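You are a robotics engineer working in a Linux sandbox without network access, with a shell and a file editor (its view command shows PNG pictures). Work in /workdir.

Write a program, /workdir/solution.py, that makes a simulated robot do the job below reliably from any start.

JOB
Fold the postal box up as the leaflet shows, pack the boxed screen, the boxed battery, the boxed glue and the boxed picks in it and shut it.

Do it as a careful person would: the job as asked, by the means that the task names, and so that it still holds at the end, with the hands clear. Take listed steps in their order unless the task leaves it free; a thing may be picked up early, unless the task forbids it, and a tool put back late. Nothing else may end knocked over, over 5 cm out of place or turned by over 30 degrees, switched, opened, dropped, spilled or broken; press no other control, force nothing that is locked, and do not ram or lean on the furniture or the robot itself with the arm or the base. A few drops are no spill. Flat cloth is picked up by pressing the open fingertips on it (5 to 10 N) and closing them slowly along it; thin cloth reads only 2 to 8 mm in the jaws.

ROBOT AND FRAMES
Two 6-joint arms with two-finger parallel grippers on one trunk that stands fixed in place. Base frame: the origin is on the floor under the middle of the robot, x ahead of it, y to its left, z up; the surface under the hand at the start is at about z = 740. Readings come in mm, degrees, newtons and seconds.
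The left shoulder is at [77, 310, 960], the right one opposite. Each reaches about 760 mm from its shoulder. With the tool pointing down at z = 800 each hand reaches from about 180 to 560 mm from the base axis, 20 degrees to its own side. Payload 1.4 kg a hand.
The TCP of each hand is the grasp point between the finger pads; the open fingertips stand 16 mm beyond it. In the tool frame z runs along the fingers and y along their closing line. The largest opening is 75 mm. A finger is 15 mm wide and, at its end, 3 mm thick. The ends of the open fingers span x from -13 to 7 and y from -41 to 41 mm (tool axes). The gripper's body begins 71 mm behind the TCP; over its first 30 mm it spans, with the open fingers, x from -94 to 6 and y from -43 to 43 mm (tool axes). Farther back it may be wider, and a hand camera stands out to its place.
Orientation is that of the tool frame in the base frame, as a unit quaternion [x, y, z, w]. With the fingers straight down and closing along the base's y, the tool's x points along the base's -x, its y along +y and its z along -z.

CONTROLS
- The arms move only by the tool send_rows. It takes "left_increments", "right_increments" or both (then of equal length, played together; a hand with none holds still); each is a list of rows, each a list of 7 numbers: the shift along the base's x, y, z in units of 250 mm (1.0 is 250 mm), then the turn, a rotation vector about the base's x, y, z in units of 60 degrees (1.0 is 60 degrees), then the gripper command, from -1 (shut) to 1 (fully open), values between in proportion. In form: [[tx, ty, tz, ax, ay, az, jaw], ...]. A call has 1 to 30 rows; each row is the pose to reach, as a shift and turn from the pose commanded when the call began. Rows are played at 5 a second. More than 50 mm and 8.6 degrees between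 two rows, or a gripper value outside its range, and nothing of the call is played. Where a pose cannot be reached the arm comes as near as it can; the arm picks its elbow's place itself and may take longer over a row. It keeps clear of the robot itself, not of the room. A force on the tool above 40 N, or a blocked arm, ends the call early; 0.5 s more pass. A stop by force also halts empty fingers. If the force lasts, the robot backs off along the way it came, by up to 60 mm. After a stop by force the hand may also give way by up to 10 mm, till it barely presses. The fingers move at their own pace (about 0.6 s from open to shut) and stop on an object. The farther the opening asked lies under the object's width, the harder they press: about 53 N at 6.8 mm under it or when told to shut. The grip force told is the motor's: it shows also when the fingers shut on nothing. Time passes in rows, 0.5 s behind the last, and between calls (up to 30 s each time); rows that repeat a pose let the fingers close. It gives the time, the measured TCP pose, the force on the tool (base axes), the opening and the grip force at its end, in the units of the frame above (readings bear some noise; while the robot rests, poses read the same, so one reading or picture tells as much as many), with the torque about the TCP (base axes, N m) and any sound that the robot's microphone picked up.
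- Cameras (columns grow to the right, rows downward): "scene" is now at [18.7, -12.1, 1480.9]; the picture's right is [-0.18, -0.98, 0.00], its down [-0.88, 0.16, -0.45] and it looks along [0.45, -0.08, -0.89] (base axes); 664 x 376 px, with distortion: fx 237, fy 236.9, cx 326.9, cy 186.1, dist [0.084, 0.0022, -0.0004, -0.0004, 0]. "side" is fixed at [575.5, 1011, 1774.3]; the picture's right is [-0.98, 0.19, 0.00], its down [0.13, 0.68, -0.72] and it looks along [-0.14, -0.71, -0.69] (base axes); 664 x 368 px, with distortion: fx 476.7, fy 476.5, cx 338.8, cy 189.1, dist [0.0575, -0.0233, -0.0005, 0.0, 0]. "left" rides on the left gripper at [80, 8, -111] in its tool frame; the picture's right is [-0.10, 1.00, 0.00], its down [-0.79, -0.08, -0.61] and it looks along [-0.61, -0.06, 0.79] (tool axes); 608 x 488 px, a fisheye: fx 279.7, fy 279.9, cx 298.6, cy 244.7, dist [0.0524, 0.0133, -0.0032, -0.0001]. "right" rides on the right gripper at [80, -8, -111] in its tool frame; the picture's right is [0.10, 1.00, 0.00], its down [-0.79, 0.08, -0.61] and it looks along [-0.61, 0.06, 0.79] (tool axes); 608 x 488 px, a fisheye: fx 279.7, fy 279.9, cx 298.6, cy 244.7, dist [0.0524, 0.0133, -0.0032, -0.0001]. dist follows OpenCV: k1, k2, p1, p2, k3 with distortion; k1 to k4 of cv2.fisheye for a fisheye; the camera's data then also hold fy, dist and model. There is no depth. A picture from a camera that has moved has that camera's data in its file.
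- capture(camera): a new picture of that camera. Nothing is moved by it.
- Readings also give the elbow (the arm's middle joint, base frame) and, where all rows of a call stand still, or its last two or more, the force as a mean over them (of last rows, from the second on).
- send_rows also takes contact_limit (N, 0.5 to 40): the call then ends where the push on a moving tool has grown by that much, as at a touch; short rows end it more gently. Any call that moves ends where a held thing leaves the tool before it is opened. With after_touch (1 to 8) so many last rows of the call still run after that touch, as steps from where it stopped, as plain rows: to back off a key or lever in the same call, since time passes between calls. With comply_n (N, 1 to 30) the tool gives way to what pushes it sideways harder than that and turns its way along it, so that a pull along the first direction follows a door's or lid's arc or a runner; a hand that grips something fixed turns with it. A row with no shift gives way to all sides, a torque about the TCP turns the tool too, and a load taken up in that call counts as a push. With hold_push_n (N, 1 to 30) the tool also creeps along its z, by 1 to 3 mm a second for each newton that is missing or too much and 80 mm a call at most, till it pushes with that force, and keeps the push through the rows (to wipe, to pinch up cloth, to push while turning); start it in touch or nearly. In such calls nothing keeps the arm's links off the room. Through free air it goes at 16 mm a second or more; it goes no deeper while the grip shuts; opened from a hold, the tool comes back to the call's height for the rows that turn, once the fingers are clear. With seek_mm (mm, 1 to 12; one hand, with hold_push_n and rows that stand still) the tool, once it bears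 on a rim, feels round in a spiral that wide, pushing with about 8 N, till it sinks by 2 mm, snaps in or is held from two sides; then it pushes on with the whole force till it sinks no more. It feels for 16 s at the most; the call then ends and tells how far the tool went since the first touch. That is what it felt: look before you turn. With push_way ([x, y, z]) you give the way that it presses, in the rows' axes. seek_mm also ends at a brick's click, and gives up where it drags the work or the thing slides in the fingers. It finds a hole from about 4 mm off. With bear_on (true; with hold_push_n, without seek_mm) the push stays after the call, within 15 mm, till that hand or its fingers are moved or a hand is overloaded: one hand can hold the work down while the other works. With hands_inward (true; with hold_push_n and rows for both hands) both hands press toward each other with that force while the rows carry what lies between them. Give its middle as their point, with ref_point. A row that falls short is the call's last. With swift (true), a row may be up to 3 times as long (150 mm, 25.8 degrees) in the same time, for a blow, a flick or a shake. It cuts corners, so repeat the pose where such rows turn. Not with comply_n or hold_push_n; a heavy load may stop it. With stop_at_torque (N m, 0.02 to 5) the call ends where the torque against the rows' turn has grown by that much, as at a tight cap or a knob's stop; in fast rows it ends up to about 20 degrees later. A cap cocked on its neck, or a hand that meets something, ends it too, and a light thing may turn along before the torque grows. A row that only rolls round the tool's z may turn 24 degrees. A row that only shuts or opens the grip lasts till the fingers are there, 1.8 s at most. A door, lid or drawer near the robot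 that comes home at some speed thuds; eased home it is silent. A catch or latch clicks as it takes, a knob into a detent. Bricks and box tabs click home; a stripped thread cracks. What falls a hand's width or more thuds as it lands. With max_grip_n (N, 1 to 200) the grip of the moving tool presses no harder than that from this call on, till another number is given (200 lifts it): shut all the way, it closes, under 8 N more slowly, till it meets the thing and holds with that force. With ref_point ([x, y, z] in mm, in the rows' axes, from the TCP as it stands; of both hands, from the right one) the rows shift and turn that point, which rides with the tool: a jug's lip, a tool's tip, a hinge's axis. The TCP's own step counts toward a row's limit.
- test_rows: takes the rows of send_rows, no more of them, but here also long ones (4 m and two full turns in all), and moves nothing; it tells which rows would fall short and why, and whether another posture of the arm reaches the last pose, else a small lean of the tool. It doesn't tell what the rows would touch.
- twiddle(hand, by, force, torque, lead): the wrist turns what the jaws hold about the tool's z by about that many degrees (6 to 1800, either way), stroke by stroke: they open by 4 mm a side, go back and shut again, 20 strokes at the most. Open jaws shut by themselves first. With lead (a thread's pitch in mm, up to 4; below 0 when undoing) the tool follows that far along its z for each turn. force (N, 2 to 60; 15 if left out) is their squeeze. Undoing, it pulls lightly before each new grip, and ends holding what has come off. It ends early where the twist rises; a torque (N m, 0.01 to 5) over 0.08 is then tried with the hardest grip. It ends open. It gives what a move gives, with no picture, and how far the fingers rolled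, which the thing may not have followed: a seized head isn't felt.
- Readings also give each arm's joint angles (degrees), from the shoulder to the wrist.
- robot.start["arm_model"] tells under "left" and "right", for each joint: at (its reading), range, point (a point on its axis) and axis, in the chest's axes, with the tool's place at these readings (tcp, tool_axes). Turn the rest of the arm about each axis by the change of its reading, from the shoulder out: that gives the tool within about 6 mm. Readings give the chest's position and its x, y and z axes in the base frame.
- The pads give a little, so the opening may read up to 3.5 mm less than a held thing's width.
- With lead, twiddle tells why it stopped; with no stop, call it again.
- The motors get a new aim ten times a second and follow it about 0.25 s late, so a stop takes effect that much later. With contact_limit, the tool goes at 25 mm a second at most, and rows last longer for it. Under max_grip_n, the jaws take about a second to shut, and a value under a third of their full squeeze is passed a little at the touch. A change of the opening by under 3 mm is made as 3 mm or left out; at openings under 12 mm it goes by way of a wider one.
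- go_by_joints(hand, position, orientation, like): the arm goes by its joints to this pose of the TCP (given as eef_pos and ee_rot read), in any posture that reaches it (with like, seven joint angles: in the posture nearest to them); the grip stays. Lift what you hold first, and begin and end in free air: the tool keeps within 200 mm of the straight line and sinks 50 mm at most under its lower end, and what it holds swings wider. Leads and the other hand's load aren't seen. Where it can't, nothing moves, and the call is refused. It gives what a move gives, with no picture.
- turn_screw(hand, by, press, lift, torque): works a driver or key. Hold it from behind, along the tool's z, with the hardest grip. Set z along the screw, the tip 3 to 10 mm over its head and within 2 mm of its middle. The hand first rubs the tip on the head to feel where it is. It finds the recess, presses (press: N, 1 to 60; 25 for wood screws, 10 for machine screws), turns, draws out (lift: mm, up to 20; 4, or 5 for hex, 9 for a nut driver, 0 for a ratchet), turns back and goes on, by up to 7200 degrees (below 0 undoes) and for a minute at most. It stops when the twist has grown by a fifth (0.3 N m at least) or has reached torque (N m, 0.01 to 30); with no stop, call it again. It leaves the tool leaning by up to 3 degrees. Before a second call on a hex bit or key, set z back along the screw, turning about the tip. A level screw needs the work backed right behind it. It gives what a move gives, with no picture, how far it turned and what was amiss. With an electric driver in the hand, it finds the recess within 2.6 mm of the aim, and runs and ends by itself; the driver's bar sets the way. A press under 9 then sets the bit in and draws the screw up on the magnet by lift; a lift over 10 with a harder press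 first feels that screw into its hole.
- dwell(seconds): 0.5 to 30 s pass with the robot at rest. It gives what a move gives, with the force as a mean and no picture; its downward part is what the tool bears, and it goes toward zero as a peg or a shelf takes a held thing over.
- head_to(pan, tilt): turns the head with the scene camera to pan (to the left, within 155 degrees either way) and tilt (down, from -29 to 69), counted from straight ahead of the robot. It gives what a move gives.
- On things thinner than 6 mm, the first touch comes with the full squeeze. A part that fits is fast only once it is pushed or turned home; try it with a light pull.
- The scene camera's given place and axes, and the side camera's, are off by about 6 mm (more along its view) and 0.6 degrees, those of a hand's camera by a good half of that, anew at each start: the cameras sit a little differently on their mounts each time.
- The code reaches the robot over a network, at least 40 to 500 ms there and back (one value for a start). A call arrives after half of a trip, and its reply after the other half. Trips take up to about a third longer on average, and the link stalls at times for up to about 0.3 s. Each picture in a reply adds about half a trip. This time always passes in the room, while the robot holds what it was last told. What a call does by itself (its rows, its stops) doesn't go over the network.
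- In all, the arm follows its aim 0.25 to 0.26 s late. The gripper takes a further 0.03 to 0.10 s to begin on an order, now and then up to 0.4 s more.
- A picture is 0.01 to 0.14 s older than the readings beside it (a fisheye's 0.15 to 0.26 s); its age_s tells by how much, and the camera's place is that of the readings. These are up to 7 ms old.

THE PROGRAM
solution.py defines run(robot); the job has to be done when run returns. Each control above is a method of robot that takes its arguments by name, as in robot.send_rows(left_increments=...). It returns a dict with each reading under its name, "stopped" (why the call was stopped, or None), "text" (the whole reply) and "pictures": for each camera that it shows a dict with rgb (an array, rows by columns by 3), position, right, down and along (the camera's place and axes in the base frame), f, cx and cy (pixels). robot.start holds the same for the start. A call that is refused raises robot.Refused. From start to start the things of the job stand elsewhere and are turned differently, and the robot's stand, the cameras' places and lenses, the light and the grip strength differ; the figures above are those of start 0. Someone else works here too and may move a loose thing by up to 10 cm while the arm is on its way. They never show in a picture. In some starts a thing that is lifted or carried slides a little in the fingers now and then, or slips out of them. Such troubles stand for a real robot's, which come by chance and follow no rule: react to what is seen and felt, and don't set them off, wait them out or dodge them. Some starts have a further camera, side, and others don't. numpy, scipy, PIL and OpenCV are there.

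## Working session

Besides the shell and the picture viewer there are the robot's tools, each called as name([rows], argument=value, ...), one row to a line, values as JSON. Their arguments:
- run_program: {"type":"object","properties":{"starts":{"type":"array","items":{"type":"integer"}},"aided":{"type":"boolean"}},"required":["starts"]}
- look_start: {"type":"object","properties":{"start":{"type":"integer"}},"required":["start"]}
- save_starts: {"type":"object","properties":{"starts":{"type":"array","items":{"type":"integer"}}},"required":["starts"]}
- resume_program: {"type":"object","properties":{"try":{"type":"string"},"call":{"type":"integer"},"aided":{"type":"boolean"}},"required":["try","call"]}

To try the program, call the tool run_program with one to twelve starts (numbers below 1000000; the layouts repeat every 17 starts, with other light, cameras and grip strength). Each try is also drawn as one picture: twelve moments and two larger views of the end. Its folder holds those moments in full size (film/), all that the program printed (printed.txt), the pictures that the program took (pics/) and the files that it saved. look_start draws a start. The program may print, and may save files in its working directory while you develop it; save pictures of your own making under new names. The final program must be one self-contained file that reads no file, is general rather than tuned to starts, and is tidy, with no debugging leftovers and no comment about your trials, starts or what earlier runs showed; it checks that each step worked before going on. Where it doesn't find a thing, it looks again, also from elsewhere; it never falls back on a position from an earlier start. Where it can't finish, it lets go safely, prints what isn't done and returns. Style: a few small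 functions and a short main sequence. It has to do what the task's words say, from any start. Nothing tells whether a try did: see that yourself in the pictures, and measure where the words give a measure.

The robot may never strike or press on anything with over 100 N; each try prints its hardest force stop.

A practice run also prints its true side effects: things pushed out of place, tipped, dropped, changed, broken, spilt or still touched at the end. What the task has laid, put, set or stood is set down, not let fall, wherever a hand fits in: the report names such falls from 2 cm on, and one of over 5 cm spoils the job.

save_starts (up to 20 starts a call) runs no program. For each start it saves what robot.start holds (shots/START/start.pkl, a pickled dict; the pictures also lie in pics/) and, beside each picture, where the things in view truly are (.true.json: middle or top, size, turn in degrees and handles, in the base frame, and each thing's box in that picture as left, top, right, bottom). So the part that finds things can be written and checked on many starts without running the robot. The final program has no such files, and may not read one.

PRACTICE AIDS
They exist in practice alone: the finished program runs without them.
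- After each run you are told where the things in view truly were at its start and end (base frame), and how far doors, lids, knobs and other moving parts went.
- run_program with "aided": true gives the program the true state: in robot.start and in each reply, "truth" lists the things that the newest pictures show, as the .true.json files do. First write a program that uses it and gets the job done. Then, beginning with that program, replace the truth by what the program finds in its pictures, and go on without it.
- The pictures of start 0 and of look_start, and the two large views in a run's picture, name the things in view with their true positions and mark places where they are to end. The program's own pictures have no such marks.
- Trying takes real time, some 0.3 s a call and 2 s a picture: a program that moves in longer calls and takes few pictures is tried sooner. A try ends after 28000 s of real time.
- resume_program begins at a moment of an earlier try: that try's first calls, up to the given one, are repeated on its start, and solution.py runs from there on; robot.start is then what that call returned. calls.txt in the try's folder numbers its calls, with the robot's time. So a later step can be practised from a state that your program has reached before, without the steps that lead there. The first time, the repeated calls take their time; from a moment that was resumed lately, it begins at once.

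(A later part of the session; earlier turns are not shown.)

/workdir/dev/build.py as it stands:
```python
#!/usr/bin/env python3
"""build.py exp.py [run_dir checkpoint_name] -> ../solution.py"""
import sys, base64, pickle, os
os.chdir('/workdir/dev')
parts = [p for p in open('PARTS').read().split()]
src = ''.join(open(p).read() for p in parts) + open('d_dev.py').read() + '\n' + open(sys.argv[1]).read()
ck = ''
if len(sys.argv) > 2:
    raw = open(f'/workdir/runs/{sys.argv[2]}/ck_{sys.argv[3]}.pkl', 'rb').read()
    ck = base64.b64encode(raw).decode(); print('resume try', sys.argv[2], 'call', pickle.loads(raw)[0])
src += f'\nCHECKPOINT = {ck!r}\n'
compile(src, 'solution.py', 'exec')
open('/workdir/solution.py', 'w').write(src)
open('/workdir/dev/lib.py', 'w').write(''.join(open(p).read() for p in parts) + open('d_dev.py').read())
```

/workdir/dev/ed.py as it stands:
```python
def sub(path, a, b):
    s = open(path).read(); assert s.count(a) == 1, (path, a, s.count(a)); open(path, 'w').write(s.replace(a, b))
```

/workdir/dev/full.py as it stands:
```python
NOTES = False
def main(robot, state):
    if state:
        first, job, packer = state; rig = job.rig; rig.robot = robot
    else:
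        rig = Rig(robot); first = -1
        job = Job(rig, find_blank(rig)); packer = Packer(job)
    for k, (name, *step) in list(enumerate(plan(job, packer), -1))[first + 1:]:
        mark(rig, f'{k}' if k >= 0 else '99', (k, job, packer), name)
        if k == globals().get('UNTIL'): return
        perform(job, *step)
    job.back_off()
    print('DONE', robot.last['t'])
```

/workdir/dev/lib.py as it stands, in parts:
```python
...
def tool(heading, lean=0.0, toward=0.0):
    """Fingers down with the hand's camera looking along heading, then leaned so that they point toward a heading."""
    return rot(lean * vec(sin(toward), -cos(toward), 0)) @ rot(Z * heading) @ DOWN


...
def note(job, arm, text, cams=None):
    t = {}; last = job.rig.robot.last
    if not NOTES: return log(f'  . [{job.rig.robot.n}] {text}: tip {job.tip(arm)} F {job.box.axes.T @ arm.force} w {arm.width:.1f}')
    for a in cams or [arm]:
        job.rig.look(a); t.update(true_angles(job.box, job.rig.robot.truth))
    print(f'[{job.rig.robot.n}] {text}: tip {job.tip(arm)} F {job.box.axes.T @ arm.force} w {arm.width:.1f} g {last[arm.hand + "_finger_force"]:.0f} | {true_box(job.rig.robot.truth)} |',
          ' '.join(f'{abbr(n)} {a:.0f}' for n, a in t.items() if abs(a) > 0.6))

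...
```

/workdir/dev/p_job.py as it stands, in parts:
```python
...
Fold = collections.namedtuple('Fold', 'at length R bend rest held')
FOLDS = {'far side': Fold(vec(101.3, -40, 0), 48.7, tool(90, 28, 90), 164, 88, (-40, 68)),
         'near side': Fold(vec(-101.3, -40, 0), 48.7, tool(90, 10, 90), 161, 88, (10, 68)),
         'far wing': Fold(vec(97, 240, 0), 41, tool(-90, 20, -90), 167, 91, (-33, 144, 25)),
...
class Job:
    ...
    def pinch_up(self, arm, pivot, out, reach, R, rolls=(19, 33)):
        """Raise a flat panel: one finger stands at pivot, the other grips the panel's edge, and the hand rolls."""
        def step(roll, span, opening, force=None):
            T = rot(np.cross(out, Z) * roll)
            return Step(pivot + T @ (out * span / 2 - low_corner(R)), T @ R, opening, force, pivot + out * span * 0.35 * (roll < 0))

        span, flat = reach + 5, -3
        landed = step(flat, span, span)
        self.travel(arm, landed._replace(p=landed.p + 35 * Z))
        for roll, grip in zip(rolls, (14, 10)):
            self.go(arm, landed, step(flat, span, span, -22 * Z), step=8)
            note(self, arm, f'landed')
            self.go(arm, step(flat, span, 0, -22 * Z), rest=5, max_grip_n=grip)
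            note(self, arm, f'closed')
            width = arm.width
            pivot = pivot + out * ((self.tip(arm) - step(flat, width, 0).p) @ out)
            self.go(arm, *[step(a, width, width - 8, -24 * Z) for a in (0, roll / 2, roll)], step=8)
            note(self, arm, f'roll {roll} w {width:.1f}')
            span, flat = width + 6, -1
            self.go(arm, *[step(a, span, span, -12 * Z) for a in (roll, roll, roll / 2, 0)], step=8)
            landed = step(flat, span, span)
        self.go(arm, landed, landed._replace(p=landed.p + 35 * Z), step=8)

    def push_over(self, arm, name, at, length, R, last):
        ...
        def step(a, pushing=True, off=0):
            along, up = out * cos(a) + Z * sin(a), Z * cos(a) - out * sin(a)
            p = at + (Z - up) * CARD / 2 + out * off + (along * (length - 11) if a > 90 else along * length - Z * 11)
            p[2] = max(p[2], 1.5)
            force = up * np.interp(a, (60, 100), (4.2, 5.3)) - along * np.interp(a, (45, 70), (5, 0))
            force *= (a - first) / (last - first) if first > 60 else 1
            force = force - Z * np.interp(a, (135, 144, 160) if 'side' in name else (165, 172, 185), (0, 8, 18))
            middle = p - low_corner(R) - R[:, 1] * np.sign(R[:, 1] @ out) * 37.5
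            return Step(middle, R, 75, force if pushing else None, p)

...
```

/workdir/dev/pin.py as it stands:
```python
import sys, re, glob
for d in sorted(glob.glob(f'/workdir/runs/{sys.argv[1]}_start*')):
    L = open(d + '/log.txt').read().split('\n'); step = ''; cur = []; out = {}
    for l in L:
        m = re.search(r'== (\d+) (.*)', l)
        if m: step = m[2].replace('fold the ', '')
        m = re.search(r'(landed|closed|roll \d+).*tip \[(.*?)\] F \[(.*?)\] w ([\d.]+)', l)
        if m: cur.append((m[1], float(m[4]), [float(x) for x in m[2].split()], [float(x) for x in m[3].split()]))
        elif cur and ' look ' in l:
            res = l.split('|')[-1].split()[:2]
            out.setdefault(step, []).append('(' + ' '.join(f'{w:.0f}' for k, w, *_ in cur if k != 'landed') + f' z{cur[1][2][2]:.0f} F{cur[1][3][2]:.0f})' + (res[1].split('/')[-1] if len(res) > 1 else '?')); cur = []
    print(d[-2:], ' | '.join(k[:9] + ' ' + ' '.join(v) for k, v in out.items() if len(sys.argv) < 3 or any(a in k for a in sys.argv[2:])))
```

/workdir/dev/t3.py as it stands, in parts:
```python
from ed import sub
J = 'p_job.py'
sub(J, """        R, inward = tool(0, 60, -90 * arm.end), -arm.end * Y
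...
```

```bash
cd /workdir/dev; W=200 ./lg
```

```text
075_start40
[139] look r [387.9 -30.5] -2.4 q0.91 | 395,-34,742 -3 t0 | NS 0/0 NFE 0 NBE 0
-- near side 14 0
landed: pivot [-91.8   0.1] edge [-157.5   -3.1] roll -2.8 w 65.8 g 0 F [-4.4  0.6 26. ] true 0.0 395,-34,741 -3 t0
closed: pivot [-92.7   0.1] edge [-155.2   -3.3] roll -3.1 w 62.6 g 14 F [-6.4  1.7 28.5] true 0.0 394,-34,741 -3 t0
roll 0: pivot [-95.1  -0.1] edge [-153.7   -0.7] roll -0.6 w 58.6 g 9 F [-0.3 -0.3 25.8] true 0.0 394,-34,741 -3 t0
roll 3: pivot [-94.6  -0.4] edge [-153.2    1.9] roll 2.2 w 58.6 g 8 F [-2.4  0.6 26.9] true 3.6 394,-34,741 -3 t0
roll 6: pivot [-94.1   0.1] edge [-152.1    5.2] roll 5.0 w 58.3 g 15 F [-2.6  1.  27.4] true 7.4 394,-34,741 -3 t0
roll 10: pivot [-93.8   0. ] edge [-151.1    9. ] roll 8.9 w 58.0 g 14 F [-2.5  0.5 27.1] true 12.4 394,-34,741 -3 t0
roll 15: pivot [-93.7   0.2] edge [-146.3   13.1] roll 13.8 w 54.2 g 0 F [ 0.8  0.7 28. ] true 2.0 394,-34,741 -3 t0
roll 20: pivot [-92.7   0.4] edge [-143.9   17.3] roll 18.4 w 53.9 g 0 F [ 0.6  0.6 28.7] true 2.0 394,-34,741 -3 t0
[160] look r [385.7 -30.6] -2.1 q0.92 | 394,-34,742 -3 t0 | NS 0/2 NFE 0 NBE 0
-- near side 14 6
landed: pivot [-91.2  -0.3] edge [-157.2   -3.9] roll -3.1 w 66.1 g 0 F [-4.5  0.8 27.4] true 2.0 394,-34,741 -3 t0
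closed: pivot [-92.3  -0. ] edge [-153.6   -3.7] roll -3.4 w 61.5 g 10 F [-5.2  1.3 27. ] true 2.0 394,-34,741 -3 t0
roll 0: pivot [-89.8   0.9] edge [-148.1   -0.5] roll -1.4 w 58.3 g 12 F [-7.1  1.9 28.9] true 1.9 394,-34,741 -3 t0
roll 3: pivot [-89.3   1.1] edge [-147.6    2.3] roll 1.1 w 58.3 g 11 F [-7.6 -0.3 28.7] true 5.2 394,-34,741 -3 t0
roll 6: pivot [-88.7   1.3] edge [-146.5    5.6] roll 4.2 w 58.0 g 10 F [-8.   0.3 29.2] true 9.3 394,-34,741 -3 t0
roll 10: pivot [-88.3   1.5] edge [-145.5    9.6] roll 8.1 w 57.7 g 9 F [-8.4 -0.6 28.1] true 14.2 394,-34,741 -3 t0
roll 15: pivot [-87.5   1.1] edge [-143.5   14.1] roll 13.1 w 57.4 g 15 F [-7.7  0.3 30. ] true 20.5 394,-34,741 -3 t0
roll 20: pivot [-87.    1.1] edge [-141.1   18.6] roll 17.9 w 56.8 g 12 F [-6.6  0.8 29.7] true 26.8 394,-34,741 -3 t0
[182] look l [383.5 -30.3] -2.9 q0.91 | 394,-34,742 -3 t0 | NW 0/0
-- near wing 14 0
landed: pivot [-94.7  -0.2] edge [-152.    -1.5] roll -1.3 w 57.4 g 0 F [ 2.3  0.2 24. ] true 0.0 394,-34,742 -3 t0
closed: pivot [-101.8   -0.8] edge [-147.    -1.8] roll -1.3 w 45.2 g 10 F [-0.7 -0.6 25.2] true 0.1 392,-33,742 -2 t0
roll 0: pivot [-102.2    0.6] edge [-147.1    0.4] roll -0.3 w 44.9 g 9 F [ 1.4 -0.1 20.2] true 1.3 392,-33,742 -2 t0
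roll 3: pivot [-101.7    0.6] edge [-146.6    2.3] roll 2.2 w 44.9 g 9 F [ 0.  -0.5 20.6] true 4.3 392,-33,742 -2 t0
roll 6: pivot [-102.1    0.3] edge [-145.7    4.4] roll 5.4 w 43.8 g 10 F [ 0.3  0.  23.6] true 7.8 392,-33,742 -2 t0
roll 10: pivot [-101.5    0.6] edge [-144.4    7.5] roll 9.1 w 43.5 g 10 F [-0.   0.1 24.3] true 11.7 392,-33,742 -2 t0
roll 15: pivot [-99.9   1.1] edge [-136.8    9.9] roll 13.3 w 38.0 g 0 F [ 0.8  0.5 25.5] true 0.7 392,-33,742 -2 t0
roll 20: pivot [-98.9   0.7] edge [-135.1   12.4] roll 17.9 w 38.0 g 0 F [ 1.2  0.5 28.5] true 0.7 392,-33,742 -2 t0
[203] look l [382.7 -28.5] -1.9 q0.86 | 392,-33,742 -2 t0 | NW 0/1
-- near wing 14 6
landed: pivot [-93.4   0.7] edge [-151.    -0.7] roll -1.4 w 57.7 g 0 F [ 2.4  1.1 22.5] true 0.7 392,-33,742 -2 t0
closed: pivot [-99.7   0.2] edge [-146.4   -0.9] roll -1.4 w 46.7 g 10 F [-0.4 -0.7 24.3] true 0.6 390,-32,742 -2 t0
roll 0: pivot [-93.7   2.4] edge [-140.4    1. ] roll -1.7 w 46.7 g 10 F [-4.5  0.7 17.9] true 1.7 390,-32,742 -2 t0
roll 3: pivot [-93.    2.4] edge [-139.3    3.3] roll 1.0 w 46.4 g 8 F [-4.7  1.  21.8] true 4.9 390,-32,742 -2 t0
roll 6: pivot [-92.7   2. ] edge [-139.     5.2] roll 3.9 w 46.4 g 8 F [-6.4  1.2 24.9] true 8.4 390,-32,742 -2 t0
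roll 10: pivot [-92.2   2.1] edge [-137.6    8.4] roll 7.9 w 45.8 g 13 F [-5.6  1.4 24.1] true 13.3 390,-32,742 -2 t0
roll 15: pivot [-91.6   1.8] edge [-136.    11.8] roll 12.8 w 45.5 g 11 F [-7.3  1.4 26.7] true 19.4 390,-32,742 -2 t0
roll 20: pivot [-91.    1.6] edge [-133.8   15.1] roll 17.5 w 44.9 g 10 F [-5.1  1.4 27.7] true 25.1 390,-32,742 -2 t0
[224] look l [379.7 -28.3] -1.4 q0.93 | 390,-32,742 -2 t0 | NW 0/7 FW 0/0
-- far wing 14 0
landed: pivot [79.8 -1.8] edge [137.7  -5.4] roll -3.6 w 58.0 g 0 F [-1.5  0.8 25.3] true 0.0 390,-32,742 -2 t0
closed: pivot [84.4 -2.4] edge [135.6  -5.4] roll -3.3 w 51.3 g 12 F [ 2.7  0.1 25.7] true 0.2 390,-32,742 -2 t0
roll 0: pivot [84.  -2.7] edge [135.3  -2.4] roll 0.4 w 51.3 g 11 F [ 1.6 -0.2 26.8] true 5.1 390,-32,742 -2 t0
roll 3: pivot [83.  -2.5] edge [133.9   0.1] roll 2.9 w 51.0 g 10 F [ 3.8  1.4 25.3] true 8.8 390,-32,742 -2 t0
roll 6: pivot [81.5 -2.5] edge [132.3   2.6] roll 5.8 w 51.0 g 10 F [ 2.4  0.2 26.5] true 12.1 390,-32,742 -2 t0
roll 10: pivot [80.9 -2.5] edge [122.2   3.8] roll 8.7 w 41.8 g 0 F [ 0.4  0.9 24.1] true 0.5 390,-32,742 -2 t0
roll 15: pivot [79.9 -3. ] edge [120.2   6.7] roll 13.6 w 41.5 g 0 F [ 0.9  0.1 25.6] true 0.5 390,-32,742 -2 t0
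roll 20: pivot [78.7 -3.5] edge [119.9  10.3] roll 18.5 w 43.5 g 0 F [ 1.1  1.  25.1] true 0.5 390,-32,742 -2 t0
[245] look l [381.8 -27.5] -1.3 q0.93 | 390,-32,742 -2 t0 | NW 0/7 FW 0/0
-- far wing 14 6
landed: pivot [79.1 -1.9] edge [137.6  -5.6] roll -3.7 w 58.6 g 0 F [-3.2  1.6 24.6] true 0.5 390,-32,742 -2 t0
closed: pivot [83.3 -2.3] edge [135.7  -5.2] roll -3.2 w 52.5 g 13 F [ 3.2 -0.3 23.9] true 0.6 391,-32,742 -2 t0
roll 0: pivot [78.4 -4.1] edge [130.9  -5. ] roll -0.9 w 52.5 g 12 F [ 9.1  0.  26.2] true 5.2 391,-32,742 -2 t0
roll 3: pivot [77.3 -4.9] edge [129.5  -3. ] roll 2.1 w 52.2 g 10 F [ 8.7  0.7 25.9] true 9.5 391,-32,742 -2 t0
roll 6: pivot [76.5 -5.8] edge [128.2  -1.2] roll 5.1 w 51.9 g 9 F [10.   0.1 24.8] true 13.8 391,-32,742 -2 t0
roll 10: pivot [75.9 -5.4] edge [126.6   2.6] roll 9.1 w 51.3 g 13 F [ 9.5  0.3 24. ] true 19.4 391,-32,742 -2 t0
roll 15: pivot [74.7 -5.8] edge [124.    6.3] roll 13.8 w 50.8 g 10 F [ 9.6  0.3 22.5] true 26.2 391,-32,742 -2 t0
roll 20: pivot [71.9 -7.2] edge [118.6   7.9] roll 17.9 w 49.0 g 10 F [ 9.5  0.6 20.7] true 31.5 388,-31,742 -2 t0
```

```bash
cd /workdir/dev; mkdir -p old/c11 && cp p_*.py old/c11/; cat ed.py; for s in 34 35 36 37 39 41 45; do grep -h "pushed" /workdir/runs/072_start$s/log.txt | head -3 | cut -c1-90 | tr '\n' ' '; echo; done
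cat > /tmp/e.py <<'E'
from ed import sub
sub('p_job.py', """        for roll, grip in zip(rolls, (14, 10)):
""", """        for roll in rolls:
""")
sub('p_job.py', "rest=5, max_grip_n=grip)\n            note(self, arm, f'closed')", "rest=5, max_grip_n=13)\n            note(self, arm, f'closed')")
sub('p_job.py', "step(a, width, width - 8, -24 * Z) for a", "step(a, width, width - 8, -24 * Z - 5.5 * out) for a")
sub('p_job.py', """            force = force - Z * np.interp(a, (135, 144, 160) if 'side' in name else (165, 172, 185), (0, 8, 18))
""", """            firm = np.interp(a, (135, 144, 160) if 'side' in name else (165, 172, 185), (0, 8, 18))
            force = force - firm * (Z + out * np.interp(a, (144, 172), (0.75, 0.3)))
""")
sub('p_job.py', "tool(90, 28, 90), 164, 88", "tool(90, 28, 90), 171, 90")
sub('p_job.py', "tool(90, 10, 90), 161, 88", "tool(90, 10, 90), 169, 90")
E
./py /tmp/e.py; (echo "UNTIL = 2"; cat full.py) > e40.py; python3 build.py e40.py
```

```text
def sub(path, a, b):
    s = open(path).read(); assert s.count(a) == 1, (path, a, s.count(a)); open(path, 'w').write(s.replace(a, b))
  . [83] pushed: tip [ 27.6 -40.9  13.3] F [ 2.  -0.9 25. ] w 74.9   . [109] pushed: tip [-27.6 -33.5  18.9] F [-0.9  0.6 24.7] w 74.6   . [204] pushed: tip [-16.7 -80.    6.6] F [ 1.4 -1.1 17.9] w 9.1 
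  . [105] pushed: tip [ 28.1 -40.4  12.6] F [ 1.6 -1.3 26.6] w 74.5   . [143] pushed: tip [-40.9 -35.6  17.3] F [-1.8  0.3 29.2] w 74.5   . [154] pushed: tip [-33.6 -36.7  13.1] F [-2.  -0.2 29.5] w 74.8 
  . [105] pushed: tip [ 23.8 -40.   13.7] F [ 2.4 -2.6 24.7] w 74.3   . [131] pushed: tip [-29.6 -34.4  18.7] F [ 0.4 -0.1 24.2] w 74.5   . [142] pushed: tip [-31.1 -35.8  15.5] F [-1.6  0.2 28.7] w 74.8 
  . [94] pushed: tip [ 23.3 -40.   13.6] F [ 2.7 -1.9 24.8] w 75.0   . [120] pushed: tip [-37.4 -35.1  18. ] F [-0.9 -0.  27.5] w 74.5   . [131] pushed: tip [-32.5 -35.5  14.2] F [-1.1 -0.  29.5] w 74.5 
  . [95] pushed: tip [ 27.6 -42.5   9.5] F [ 0.9 -0.6 27. ] w 74.8   . [121] pushed: tip [-26.8 -35.3  17.5] F [-3.2 -0.3 30.2] w 74.2   . [217] pushed: tip [-15.5 -79.4   6.5] F [-0.7 -0.8 17.1] w 9.0 
  . [107] pushed: tip [ 25.8 -44.   12.6] F [ 1.2  0.8 24. ] w 74.8   . [133] pushed: tip [-27.7 -36.2  19. ] F [-0.9  1.5 26.4] w 74.8   . [228] pushed: tip [-16.3 -80.    9. ] F [ 1.1  0.2 19. ] w 8.7 
  . [116] pushed: tip [ 22.5 -40.7  13.6] F [ 2.7  0.1 25. ] w 75.0   . [142] pushed: tip [-33.7 -35.8  19.2] F [ 0.9  0.8 23.2] w 74.5   . [153] pushed: tip [-31.7 -36.2  15.5] F [-1.9  0.5 28.7] w 74.8 
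```

run_program(starts=[40,43,45,41], aided=true)

```text
start 40: the program ran to its end; ended at 333 s after 127 calls; force stops 0; side effects: none; picture: runs/076_start40/film.png
truly, at the start (base frame, mm): postal box middle [397.0, -106.0, 741.0], turned 23.0 degrees; boxed screen middle [341.0, 384.0, 749.0], turned -171.0 degrees; postal box inside top [396.0, -105.0, 743.0], turned 23.0 degrees; boxed battery middle [573.0, 420.0, 749.0], turned 26.0 degrees; boxed glue middle [325.0, -366.0, 750.0], turned 112.0 degrees; boxed picks middle [583.0, -312.0, 748.0], turned -54.0 degrees; postal box left front ear middle [324.0, -255.0, 741.0], turned to -0.0 degrees (shut 90.0, open 0.0); postal box left side middle [281.0, -156.0, 741.0], turned to 0.0 degrees (shut 90.0, open 0.0); postal box front wall middle [439.0, -203.0, 741.0], turned to -0.0 degrees (shut 90.0, open 0.0); postal box wall top middle [450.0, -228.0, 741.0], turned to -0.0 degrees (shut 90.0, open 0.0); postal box inner wall middle [460.0, -253.0, 741.0], turned to -0.0 degrees (shut 90.0, open 0.0); postal box left back ear middle [240.0, -60.0, 741.0], turned to 0.0 degrees (shut 90.0, open 0.0); postal box back wall middle [355.0, -9.0, 741.0], turned to -0.0 degrees (shut 90.0, open 0.0); postal box right front ear middle [555.0, -155.0, 741.0], turned to -0.0 degrees (shut 90.0, open 0.0); postal box right side middle [512.0, -56.0, 741.0], turned to 0.0 degrees (shut 90.0, open 0.0); postal box right back ear middle [470.0, 40.0, 741.0], turned to 0.0 degrees (shut 90.0, open 0.0)
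truly, at the end (base frame, mm): postal box middle [401.0, -33.0, 742.0], turned 0.0 degrees; boxed screen middle [375.0, 445.0, 749.0], turned 90.0 degrees; postal box inside top [401.0, -31.0, 743.0], turned 0.0 degrees; boxed battery middle [573.0, 420.0, 749.0], turned 26.0 degrees; boxed glue middle [325.0, -366.0, 750.0], turned 112.0 degrees; boxed picks middle [583.0, -312.0, 748.0], turned -54.0 degrees; postal box lid flap middle [403.0, 269.0, 742.0], turned to 0.0 degrees (shut 90.0, open 0.0); postal box lid middle [402.0, 173.0, 742.0], turned to -0.0 degrees (shut 90.0, open 0.0); postal box left side middle [299.0, -32.0, 766.0], turned to 89.5 degrees (shut 90.0, open 0.0); postal box right side middle [502.0, -34.0, 766.0], turned to 89.8 degrees (shut 90.0, open 0.0); postal box front wall middle [400.0, -139.0, 742.0], turned to 0.0 degrees (shut 90.0, open 0.0); postal box left lid wing middle [287.0, 177.0, 742.0], turned to 0.0 degrees (shut 90.0, open 0.0); postal box wall top middle [400.0, -166.0, 742.0], turned to -0.0 degrees (shut 90.0, open 0.0); postal box right lid wing middle [518.0, 175.0, 742.0], turned to 0.0 degrees (shut 90.0, open 0.0); postal box left front ear middle [279.0, -132.0, 765.0], turned to -41.1 degrees (shut 90.0, open 0.0); postal box right front ear middle [520.0, -134.0, 765.0], turned to -40.9 degrees (shut 90.0, open 0.0)
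truly, parts that move: postal box left front ear turns from 90 (shut) to 0 (open) degrees: -0 at the start, -78.9 to -0 on the way, -41.1 at the end; postal box left side turns from 90 (shut) to 0 (open) degrees: 0 at the start, 0 to 161.9 on the way, 89.5 at the end; postal box front wall turns from 90 (shut) to 0 (open) degrees: -0 at the start, -0 to -0 on the way, 0 at the end; postal box wall top turns from 90 (shut) to 0 (open) degrees: -0 at the start, -0 to -0 on the way, -0 at the end; postal box inner wall turns from 90 (shut) to 0 (open) degrees: -0 at the start, -0 to -0 on the way, -0 at the end; postal box left back ear turns from 90 (shut) to 0 (open) degrees: 0 at the start, -78.9 to 0.3 on the way, -41.2 at the end; postal box back wall turns from 90 (shut) to 0 (open) degrees: -0 at the start, -0 to -0 on the way, 0 at the end; postal box right front ear turns from 90 (shut) to 0 (open) degrees: -0 at the start, -78.9 to -0 on the way, -40.9 at the end

start 43: the program ran to its end; ended at 337 s after 127 calls; force stops 0; side effects: none; picture: runs/076_start43/film.png
truly, at the start (base frame, mm): postal box middle [461.0, 23.0, 741.0], turned -1.0 degrees; boxed screen middle [655.0, 452.0, 749.0], turned -89.0 degrees; postal box inside top [461.0, 24.0, 743.0], turned -1.0 degrees; boxed battery middle [692.0, 341.0, 749.0], turned 148.0 degrees; boxed glue middle [408.0, -342.0, 750.0], turned -176.0 degrees; boxed picks middle [538.0, -264.0, 748.0], turned 23.0 degrees; postal box left front ear middle [335.0, -83.0, 741.0], turned to -0.0 degrees (shut 90.0, open 0.0); postal box left side middle [335.0, 24.0, 741.0], turned to 0.0 degrees (shut 90.0, open 0.0); postal box wall top middle [460.0, -110.0, 741.0], turned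 to -0.0 degrees (shut 90.0, open 0.0); postal box front wall middle [460.0, -83.0, 741.0], turned to -0.0 degrees (shut 90.0, open 0.0); postal box inner wall middle [460.0, -137.0, 741.0], turned to -0.0 degrees (shut 90.0, open 0.0); postal box left back ear middle [337.0, 129.0, 741.0], turned to 0.0 degrees (shut 90.0, open 0.0); postal box right front ear middle [586.0, -86.0, 741.0], turned to -0.0 degrees (shut 90.0, open 0.0); postal box back wall middle [462.0, 129.0, 741.0], turned to -0.0 degrees (shut 90.0, open 0.0); postal box lid flap middle [464.0, 325.0, 741.0], turned to 0.0 degrees (shut 90.0, open 0.0); postal box right side middle [587.0, 22.0, 741.0], turned to 0.0 degrees (shut 90.0, open 0.0)
truly, at the end (base frame, mm): postal box middle [389.0, -16.0, 742.0], turned -2.0 degrees; boxed screen middle [655.0, 452.0, 749.0], turned -89.0 degrees; postal box inside top [389.0, -14.0, 743.0], turned -2.0 degrees; boxed battery middle [692.0, 341.0, 749.0], turned 148.0 degrees; boxed glue middle [349.0, -344.0, 750.0], turned -90.0 degrees; boxed picks middle [330.0, -420.0, 748.0], turned -89.0 degrees; postal box lid flap middle [397.0, 286.0, 742.0], turned to 0.1 degrees (shut 90.0, open 0.0); postal box lid middle [395.0, 190.0, 741.0], turned to -0.0 degrees (shut 90.0, open 0.0); postal box right side middle [490.0, -19.0, 766.0], turned to 91.3 degrees (shut 90.0, open 0.0); postal box left side middle [286.0, -13.0, 766.0], turned to 87.7 degrees (shut 90.0, open 0.0); postal box front wall middle [386.0, -122.0, 742.0], turned to 0.0 degrees (shut 90.0, open 0.0); postal box wall top middle [385.0, -149.0, 742.0], turned to -0.0 degrees (shut 90.0, open 0.0); postal box left lid wing middle [279.0, 196.0, 742.0], turned to 0.1 degrees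 (shut 90.0, open 0.0); postal box right lid wing middle [510.0, 190.0, 742.0], turned to 0.1 degrees (shut 90.0, open 0.0); postal box right front ear middle [506.0, -120.0, 766.0], turned to -41.7 degrees (shut 90.0, open 0.0); postal box left front ear middle [265.0, -113.0, 765.0], turned to -40.1 degrees (shut 90.0, open 0.0)
truly, parts that move: postal box left front ear turns from 90 (shut) to 0 (open) degrees: -0 at the start, -78.9 to -0 on the way, -40.1 at the end; postal box left side turns from 90 (shut) to 0 (open) degrees: 0 at the start, 0 to 161.8 on the way, 87.7 at the end; postal box wall top turns from 90 (shut) to 0 (open) degrees: -0 at the start, -0 to -0 on the way, -0 at the end; postal box front wall turns from 90 (shut) to 0 (open) degrees: -0 at the start, -0 to -0 on the way, 0 at the end; postal box inner wall turns from 90 (shut) to 0 (open) degrees: -0 at the start, -0 to -0 on the way, -0 at the end; postal box left back ear turns from 90 (shut) to 0 (open) degrees: 0 at the start, -78.9 to 0 on the way, -40.1 at the end; postal box right front ear turns from 90 (shut) to 0 (open) degrees: -0 at the start, -78.9 to -0 on the way, -41.7 at the end; postal box back wall turns from 90 (shut) to 0 (open) degrees: -0 at the start, -0 to -0 on the way, 0 at the end

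start 45: the program ran to its end; ended at 358 s after 148 calls; force stops 0; side effects: none; picture: runs/076_start45/film.png
truly, at the start (base frame, mm): postal box middle [404.0, -71.0, 741.0], turned -24.0 degrees; boxed screen middle [380.0, 339.0, 749.0], turned -115.0 degrees; postal box inside top [404.0, -69.0, 743.0], turned -24.0 degrees; boxed battery middle [609.0, 298.0, 749.0], turned -52.0 degrees; boxed glue middle [354.0, -412.0, 750.0], turned 57.0 degrees; boxed picks middle [437.0, -308.0, 748.0], turned -134.0 degrees; postal box left back ear middle [332.0, 76.0, 741.0], turned to 0.0 degrees (shut 90.0, open 0.0); postal box left front ear middle [245.0, -118.0, 741.0], turned to -0.0 degrees (shut 90.0, open 0.0); postal box front wall middle [361.0, -168.0, 741.0], turned to -0.0 degrees (shut 90.0, open 0.0); postal box wall top middle [349.0, -193.0, 741.0], turned to -0.0 degrees (shut 90.0, open 0.0); postal box inner wall middle [338.0, -217.0, 741.0], turned to -0.0 degrees (shut 90.0, open 0.0); postal box left side middle [289.0, -20.0, 741.0], turned to 0.0 degrees (shut 90.0, open 0.0); postal box left lid wing middle [384.0, 167.0, 741.0], turned to 0.0 degrees (shut 90.0, open 0.0); postal box right front ear middle [475.0, -220.0, 741.0], turned to -0.0 degrees (shut 90.0, open 0.0); postal box back wall middle [447.0, 26.0, 741.0], turned to -0.0 degrees (shut 90.0, open 0.0); postal box right side middle [519.0, -122.0, 741.0], turned to 0.0 degrees (shut 90.0, open 0.0)
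truly, at the end (base frame, mm): postal box middle [392.0, -27.0, 742.0], turned 0.0 degrees; boxed screen middle [362.0, 452.0, 749.0], turned -90.0 degrees; postal box inside top [392.0, -26.0, 743.0], turned 0.0 degrees; boxed battery middle [487.0, 452.0, 749.0], turned -90.0 degrees; boxed glue middle [354.0, -412.0, 750.0], turned 57.0 degrees; boxed picks middle [332.0, -495.0, 748.0], turned -90.0 degrees; postal box lid flap middle [391.0, 275.0, 742.0], turned to 0.1 degrees (shut 90.0, open 0.0); postal box lid middle [391.0, 179.0, 742.0], turned to -0.0 degrees (shut 90.0, open 0.0); postal box left side middle [290.0, -28.0, 766.0], turned to 88.1 degrees (shut 90.0, open 0.0); postal box right side middle [494.0, -27.0, 766.0], turned to 90.1 degrees (shut 90.0, open 0.0); postal box front wall middle [393.0, -133.0, 742.0], turned to 0.0 degrees (shut 90.0, open 0.0); postal box left lid wing middle [276.0, 181.0, 742.0], turned to 0.1 degrees (shut 90.0, open 0.0); postal box wall top middle [393.0, -161.0, 742.0], turned to -0.0 degrees (shut 90.0, open 0.0); postal box right lid wing middle [507.0, 183.0, 742.0], turned to 0.0 degrees (shut 90.0, open 0.0); postal box right front ear middle [513.0, -127.0, 766.0], turned to -41.0 degrees (shut 90.0, open 0.0); postal box left front ear middle [272.0, -129.0, 765.0], turned to -40.3 degrees (shut 90.0, open 0.0)
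truly, parts that move: postal box left back ear turns from 90 (shut) to 0 (open) degrees: 0 at the start, -78.9 to 0 on the way, -40.3 at the end; postal box left front ear turns from 90 (shut) to 0 (open) degrees: -0 at the start, -78.9 to -0 on the way, -40.3 at the end; postal box front wall turns from 90 (shut) to 0 (open) degrees: -0 at the start, -0 to -0 on the way, 0 at the end; postal box wall top turns from 90 (shut) to 0 (open) degrees: -0 at the start, -0 to -0 on the way, -0 at the end; postal box inner wall turns from 90 (shut) to 0 (open) degrees: -0 at the start, -0 to -0 on the way, -0 at the end; postal box left side turns from 90 (shut) to 0 (open) degrees: 0 at the start, 0 to 161.7 on the way, 88.1 at the end; postal box left lid wing turns from 90 (shut) to 0 (open) degrees: 0 at the start, 0 to 0.1 on the way, 0.1 at the end; postal box right front ear turns from 90 (shut) to 0 (open) degrees: -0 at the start, -78.9 to -0 on the way, -41 at the end

start 41: the program ran to its end; ended at 385 s after 138 calls; force stops 0; side effects: none; picture: runs/076_start41/film.png
truly, at the start (base frame, mm): postal box middle [439.0, 46.0, 741.0], turned -12.0 degrees; boxed screen middle [311.0, 444.0, 749.0], turned 41.0 degrees; postal box inside top [440.0, 48.0, 743.0], turned -12.0 degrees; boxed battery middle [504.0, 445.0, 749.0], turned 22.0 degrees; boxed glue middle [333.0, -360.0, 750.0], turned -1.0 degrees; boxed picks middle [406.0, -428.0, 748.0], turned -60.0 degrees; postal box left back ear middle [338.0, 175.0, 741.0], turned to 0.0 degrees (shut 90.0, open 0.0); postal box left lid wing middle [369.0, 274.0, 741.0], turned to 0.0 degrees (shut 90.0, open 0.0); postal box back wall middle [461.0, 149.0, 741.0],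 turned to -0.0 degrees (shut 90.0, open 0.0); postal box left side middle [316.0, 72.0, 741.0], turned to 0.0 degrees (shut 90.0, open 0.0); postal box lid middle [481.0, 248.0, 741.0], turned to 0.0 degrees (shut 90.0, open 0.0); postal box left front ear middle [294.0, -34.0, 741.0], turned to -0.0 degrees (shut 90.0, open 0.0); postal box wall top middle [412.0, -84.0, 741.0], turned to -0.0 degrees (shut 90.0, open 0.0); postal box inner wall middle [407.0, -111.0, 741.0], turned to 0.0 degrees (shut 90.0, open 0.0); postal box front wall middle [418.0, -58.0, 741.0], turned to -0.0 degrees (shut 90.0, open 0.0); postal box lid flap middle [501.0, 342.0, 741.0], turned to 0.0 degrees (shut 90.0, open 0.0)
truly, at the end (base frame, mm): postal box middle [383.0, -33.0, 742.0], turned -1.0 degrees; boxed screen middle [360.0, 449.0, 749.0], turned 89.0 degrees; postal box inside top [383.0, -31.0, 743.0], turned -1.0 degrees; boxed battery middle [504.0, 445.0, 749.0], turned 22.0 degrees; boxed glue middle [346.0, -347.0, 750.0], turned 90.0 degrees; boxed picks middle [406.0, -428.0, 748.0], turned -60.0 degrees; postal box lid flap middle [390.0, 269.0, 742.0], turned to 0.2 degrees (shut 90.0, open 0.0); postal box lid middle [388.0, 173.0, 742.0], turned to -0.0 degrees (shut 90.0, open 0.0); postal box right side middle [485.0, -35.0, 766.0], turned to 90.3 degrees (shut 90.0, open 0.0); postal box left side middle [282.0, -30.0, 766.0], turned to 89.9 degrees (shut 90.0, open 0.0); postal box front wall middle [381.0, -139.0, 742.0], turned to 0.0 degrees (shut 90.0, open 0.0); postal box right lid wing middle [504.0, 174.0, 742.0], turned to 0.1 degrees (shut 90.0, open 0.0); postal box left lid wing middle [273.0, 179.0, 742.0], turned to 0.1 degrees (shut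 90.0, open 0.0); postal box wall top middle [380.0, -166.0, 742.0], turned to -0.0 degrees (shut 90.0, open 0.0); postal box right front ear middle [502.0, -136.0, 766.0], turned to -41.4 degrees (shut 90.0, open 0.0); postal box left front ear middle [260.0, -130.0, 765.0], turned to -41.3 degrees (shut 90.0, open 0.0)
truly, parts that move: postal box left back ear turns from 90 (shut) to 0 (open) degrees: 0 at the start, -78.9 to 0.2 on the way, -41.4 at the end; postal box left lid wing turns from 90 (shut) to 0 (open) degrees: 0 at the start, 0 to 0.1 on the way, 0.1 at the end; postal box back wall turns from 90 (shut) to 0 (open) degrees: -0 at the start, -0 to -0 on the way, 0 at the end; postal box left side turns from 90 (shut) to 0 (open) degrees: 0 at the start, 0 to 161.8 on the way, 89.9 at the end; postal box lid turns from 90 (shut) to 0 (open) degrees: 0 at the start, 0 to 0 on the way, -0 at the end; postal box left front ear turns from 90 (shut) to 0 (open) degrees: -0 at the start, -78.9 to -0 on the way, -41.3 at the end; postal box wall top turns from 90 (shut) to 0 (open) degrees: -0 at the start, -0 to -0 on the way, -0 at the end; postal box inner wall turns from 90 (shut) to 0 (open) degrees: 0 at the start, 0 to 0 on the way, -0 at the end
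```

```bash
cd /workdir/dev; ./py pin.py 076; for s in 40 43 45 41; do grep -h "pushed\| [NF]S [6-9]" /workdir/runs/076_start$s/log.txt | cut -c1-120; echo; done
```

```text
40 far side (57 56 58 52 z-3 F27)22 | near side (56 55 54 49 z-1 F28)20
41 far side (57 55 57 51 z-3 F28)24 | near side (57 56 56 52 z-1 F27)22
43 far side (54 44 55 50 z-2 F25)18 | near side (60 57 56 49 z-1 F22)20
45 far side (56 54 56 50 z-2 F26)19 | near side (62 53 58 53 z-1 F26)17
  . [95] pushed: tip [ 20.9 -42.4   9.1] F [ 5.  -1.3 32.3] w 75.1
[101] look r [397.  -28.8] 0.4 q0.92 | 404,-32,742 0 t0 | FS 90/90 FFE -42/-41 FBE -42
  . [121] pushed: tip [-26.1 -35.1  15.6] F [-9.4  0.3 32.4] w 75.1
[127] look r [393.7 -30.2] -0.0 q0.84 | 401,-33,742 0 t0 | NS 89/90 NFE -42/-41 NBE -44

  . [95] pushed: tip [ 18.  -41.2  10.7] F [ 6.2 -5.1 31.8] w 75.0
[101] look r [394.4 -21.5] -2.4 q0.91 | 389,-16,742 -2 t0 | FS 91/91 FFE -43/-42 FBE -42
  . [121] pushed: tip [-25.  -35.6  16.1] F [-5.3 -0.5 31.8] w 75.0
[127] look r [394.2 -21.9] -2.3 q0.86 | 389,-16,742 -2 t0 | NS 87/88 NFE -42/-40 NBE -42

  . [116] pushed: tip [ 18.5 -41.6  10.3] F [ 7.6 -2.1 30.4] w 75.0
[122] look r [392.9 -30.2] -0.3 q0.88 | 393,-27,742 0 t0 | FS 90/90 FFE -42/-41 FBE -41
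  . [142] pushed: tip [-26.4 -35.   16.4] F [-6.5 -0.  33.3] w 74.8
[148] look r [392.7 -30.7] -0.1 q0.84 | 392,-27,742 0 t0 | NS 88/88 NFE -41/-40 NBE -44

  . [94] pushed: tip [ 19.9 -45.1   9.8] F [ 5.9 -1.9 33.5] w 75.0
[100] look r [392.1 -30.1] -3.9 q0.93 | 387,-30,742 -4 t0 | FS 90/90 FFE -43/-42 FBE -41
  . [132] pushed: tip [-25.9 -35.   16.3] F [-7.9  2.1 33. ] w 75.0
[138] look r [388.8 -32.3] -1.4 q0.85 | 383,-33,742 -1 t0 | NS 89/90 NFE -42/-41 NBE -44
```

```bash
cd /workdir/dev; for s in 34 35 36 37 38 39 40 41 42 44 45; do echo -n "$s: "; grep -h "raised\|down \|squeezed" /workdir/runs/072_start$s/log.txt | sed 's/^ *\. \[[0-9]*\] //; s/tip \[ *[-0-9.]* */[/; s/F \[ *[-0-9.]* */F[/; s/  */ /g' | head -5 | tr '\n' '|' | cut -c1-260; echo; done; W=150 ./lg 072_start38 | sed -n '/== 5/,/== 6/p' | cut -c1-150 | head -70
```

```text
34: raised: [-91.2 58.6] F[-1.2 0.1] w 44.6|down 80: [-76.7 39.8] F[1.1 7.8] w 42.5|down 120: [-73.5 30.4] F[1.4 7.4] w 32.4|down 150: [-71.2 27.9] F[-4.7 9.7] w 22.3|squeezed 30: [-77. 11.7] F[-5. -4.1] w 8.6|

35: raised: [-90. 58. ] F[-2.2 0.6] w 45.1|down 80: [-75.9 39.7] F[0.7 8.6] w 41.9|down 120: [-72.6 30.4] F[0.2 7.1] w 31.9|down 150: [-71. 27.7] F[-4.7 5.4] w 22.7|squeezed 30: [-76.7 12.8] F[-5.7 -5.5] w 8.6|

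36: raised: [-90.3 58.3] F[-2.9 -0.6] w 45.1|down 80: [-76.2 40.3] F[0.9 7.2] w 42.2|down 120: [-75.3 28.7] F[0.4 4.8] w 31.5|down 150: [-71.7 27.4] F[-4.2 4.3] w 23.3|squeezed 30: [-76.5 13. ] F[-5.9 -4.9] w 9.9|

37: raised: [-90.8 58.1] F[-1.5 -0.5] w 44.8|down 80: [-76. 39.3] F[1.1 7.9] w 42.6|down 120: [-74. 29.6] F[0.9 5.9] w 32.5|down 150: [-71. 27.1] F[-3.1 4.6] w 22.7|squeezed 30: [-76.4 13.2] F[-6.4 -3.3] w 8.7|

38: raised: [-92.4 57.6] F[-1.7 0.4] w 44.8|down 80: [-82. 38.5] F[-4.4 13.5] w 42.3|down 120: [-75.5 39.1] F[-14.9 25.3] w 32.2|raised: [-91.6 56.9] F[-1.4 0.4] w 44.8|down 80: [-78.1 37.6] F[0.4 9.1] w 41.6|

39: raised: [-90.3 57.3] F[-1.8 -0.8] w 44.5|down 80: [-76.5 38.1] F[0.6 6.8] w 42.5|down 120: [-73.8 28.6] F[1.2 9.4] w 30.8|down 150: [-71.1 26.1] F[-2.1 6.3] w 21.5|squeezed 30: [-75.8 11.7] F[-5. -6.1] w 9.0|

40: raised: [-92.7 57.4] F[-2.6 -0.4] w 44.9|down 80: [-77.3 40.2] F[-0. 10.] w 42.0|down 120: [-71.3 40.6] F[-11.5 23.8] w 32.5|down 150: [-71.2 40.9] F[-12.4 33.1] w 24.4|raised: [-91.3 58.4] F[-1.5 -0.1] w 44.9|

41: raised: [-92.5 57.7] F[-1.7 0.9] w 44.9|down 80: [-78.7 37.4] F[1.9 8. ] w 41.9|down 120: [-74.7 31.6] F[-0.7 10.7] w 32.2|down 150: [-72.3 28.2] F[-3.2 9. ] w 21.6|squeezed 30: [-76.6 12.4] F[-5.7 -3.2] w 9.0|

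42: raised: [-90.3 59.1] F[-3. 0.3] w 44.9|down 80: [-78.2 36.3] F[1.2 7.4] w 41.9|down 120: [-74.6 31.7] F[-1.5 9.8] w 31.9|down 150: [-72.1 28. ] F[-4.2 7.4] w 22.6|squeezed 30: [-75.9 14.8] F[-6.6 1.2] w 11.1|

44: raised: [-91.7 58.2] F[-2.3 0.6] w 44.5|down 80: [-76.5 39.7] F[0.5 8.5] w 42.4|down 120: [-72.2 31.2] F[-0.8 9.1] w 32.5|down 150: [-70. 28.2] F[-4.3 7.2] w 22.9|squeezed 30: [-76.3 13.7] F[-2.7 -2.2] w 8.6|

45: raised: [-91.5 58.6] F[-1.8 0.5] w 44.9|down 80: [-75.7 41.8] F[0.7 8.3] w 42.1|down 120: [-73.3 31.8] F[0.9 7.4] w 34.3|down 150: [-70.8 28.1] F[-4.2 8.3] w 22.1|squeezed 30: [-76. 12.3] F[-5.2 -3.1] w 8.7|

[202] == 5 lock the front wall
[204] look r [392.5 -22.5] -0.6 q0.87 | 385,-24,742 -1 t0 | front 43/43 top 4/8 inner 5/2
  . [209] raised: tip [-16.7 -92.4  57.6] F [ 0.4 -1.7  0.4] w 44.8
  . [210] down 80: tip [-15.5 -82.   38.5] F [-0.1 -4.4 13.5] w 42.3
  . [211] down 120: tip [-16.8 -75.5  39.1] F [  0.8 -14.9  25.3] w 32.2
   [212] stopped: stopped in row 8 (right hand): the force on the tool passed its limit at 40 N (the readings are from after the stop); the commanded 
HALT stopped in row 8 (right hand): the force on the tool passed its limit at 40 N (the readings are from after the stop); the commanded pose is now t
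   [218] TIGHT hands 523 platform 161 joints 2
   [220] TIGHT hands 678 platform 174 joints 2
[221] look S [394.4  24.1] -1.7 q0.64 | 383,22,742 -3 t0 | 
[223] look r [390.2  25.7] -2.4 q0.88 | 383,22,742 -3 t0 | front 38/54 top 69/35 inner 70/2 NS 89/77
centre from [390.2  25.7  -2.4] off [  2.8 -53.7   2.4] shifts [  4.7 -53.7  -8.3 -53.4]
[228] slide right way [  5.3 -63.4] lag [-1.5  4.2  3.8] F [ 1.3  4.7 14.6] left way [ -9.5 -63.7] lag [ 1.7 -4.1  0.8] F [ 2.8 11.7 21.8]
[229] slide right way [  5.3 -63.4] lag [-1.   4.   3.8] F [-0.3  2.4 13.5] left way [ -9.5 -63.7] lag [ 0.7 -3.6  0.7] F [ 2.1 11.3 21.4]
[230] slide right way [  5.3 -63.4] lag [-1.3  4.3  3.8] F [ 1.5  3.3 13.6] left way [ -9.5 -63.7] lag [ 0.  -3.2  0.4] F [ 1.1 13.  23.2]
[234] look r [389.6 -18.3] -0.6 q0.78 | 382,-22,742 -1 t0 | top 68/34 inner 70/1 NS 90/77
[237] look r [389.4 -18.7] -0.6 q0.89 | 382,-22,742 -1 t0 | front 35/33 top 16/34 inner 17/1 NS 89/77
  . [242] raised: tip [-16.7 -91.6  56.9] F [-1.9 -1.4  0.4] w 44.8
  . [243] down 80: tip [-15.1 -78.1  37.6] F [-0.4  0.4  9.1] w 41.6
  . [244] down 120: tip [-15.9 -72.9  33.9] F [ 0.6 -3.6 13.1] w 32.5
  . [245] down 150: tip [-17.8 -70.8  39.2] F [  1.1 -12.2  28.6] w 27.3
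   [246] stopped: stopped in row 5 (right hand): the force on the tool passed its limit at 44 N (the readings are from after the stop); the commanded 
HALT stopped in row 5 (right hand): the force on the tool passed its limit at 44 N (the readings are from after the stop); the commanded pose is now t
   [252] TIGHT hands 487 platform 158 joints 2
   [254] TIGHT hands 677 platform 170 joints 2
[255] look S [385.9  21.6] -3.6 q0.55 | 382,19,742 -3 t0 | 
[257] look r [390.4  23. ] -2.4 q0.85 | 382,19,742 -3 t0 | front 60/46 top 49/52 inner 50/11
centre from [390.4  23.   -2.4] off [  2.6 -51.    2.4] shifts [  4.4 -51.   -8.6 -50.7]
[262] slide right way [  5.1 -60.6] lag [-5.1  6.1  3.5] F [ 2.1  5.4 12.8] left way [ -9.9 -60.9] lag [ 4.  -2.2  0.8] F [ 2.3  9.8 21.9]
[263] slide right way [  5.1 -60.6] lag [-4.3  6.3  3.6] F [ 0.9  3.6 13. ] left way [ -9.9 -60.9] lag [ 2.8 -1.7  0.4] F [ 1.3 10.6 21. ]
[264] slide right way [  5.1 -60.6] lag [-3.8  6.1  3.6] F [ 1.2  2.4 13.7] left way [ -9.9 -60.9] lag [ 2.8 -1.6  0.4] F [ 1.7 11.  21. ]
[268] look r [395.1 -21.8] 1.5 q0.67 | 384,-25,742 0 t0 | front 60/26 inner 50/10
[270] look r [394.2 -22. ] 1.6 q0.76 | 384,-25,742 0 t0 | front 39/26 top 21/50 inner 21/10
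  . [275] raised: tip [-17.  -90.7  58.5] F [ 2.1 -0.8 -0.2] w 45.5
  . [276] down 80: tip [-16.  -79.9  33.8] F [ 1.  -1.4  8.3] w 42.0
  . [277] down 120: tip [-17.5 -77.1  34.3] F [  1.  -10.1  21. ] w 38.1
  . [278] down 150: tip [-18.7 -70.5  37.2] F [  1.5 -10.5  24.7] w 35.3
  . [280] squeezed 30: tip [-18.4 -68.9  28.2] F [ 2.5 -3.2 21.6] w 22.8
  . [282] pushed: tip [-17.3 -76.5   7.3] F [ 1.2  0.5 14. ] w 13.3
  . [283] squeezed 42: tip [-17.3 -74.9  10.3] F [-0.9 -4.  -4.2] w 8.4
  . [285] pushed: tip [-17.1 -78.4   4.4] F [ 1.5  0.6 19. ] w 8.8
  . [286] squeezed 50: tip [-17.1 -74.9   8.5] F [ 0.5 -3.3 -3.9] w 8.4
   [287] heard click, click
  . [288] pushed: tip [-17.3 -78.5   2.3] F [-1.5 -0.1 26.7] w 8.8
  . [289] opened: tip [-14.7 -75.4  68. ] F [ 0.3  0.1 -1.3] w 29.7
  . [291] ridge: tip [-15.8 -76.5  46. ] F [ 1.1 -0.4 27.3] w 0.0
  . [292] off: tip [-15.6 -75.4  64.8] F [ 1.5  0.4 -0.1] w 0.0
[297] look r [389.5 -23.5] 0.4 q0.94 | 384,-26,742 1 t0 | front 87/89 top 94/91 inner 85/88
[297] == 6 raise the back wall
```

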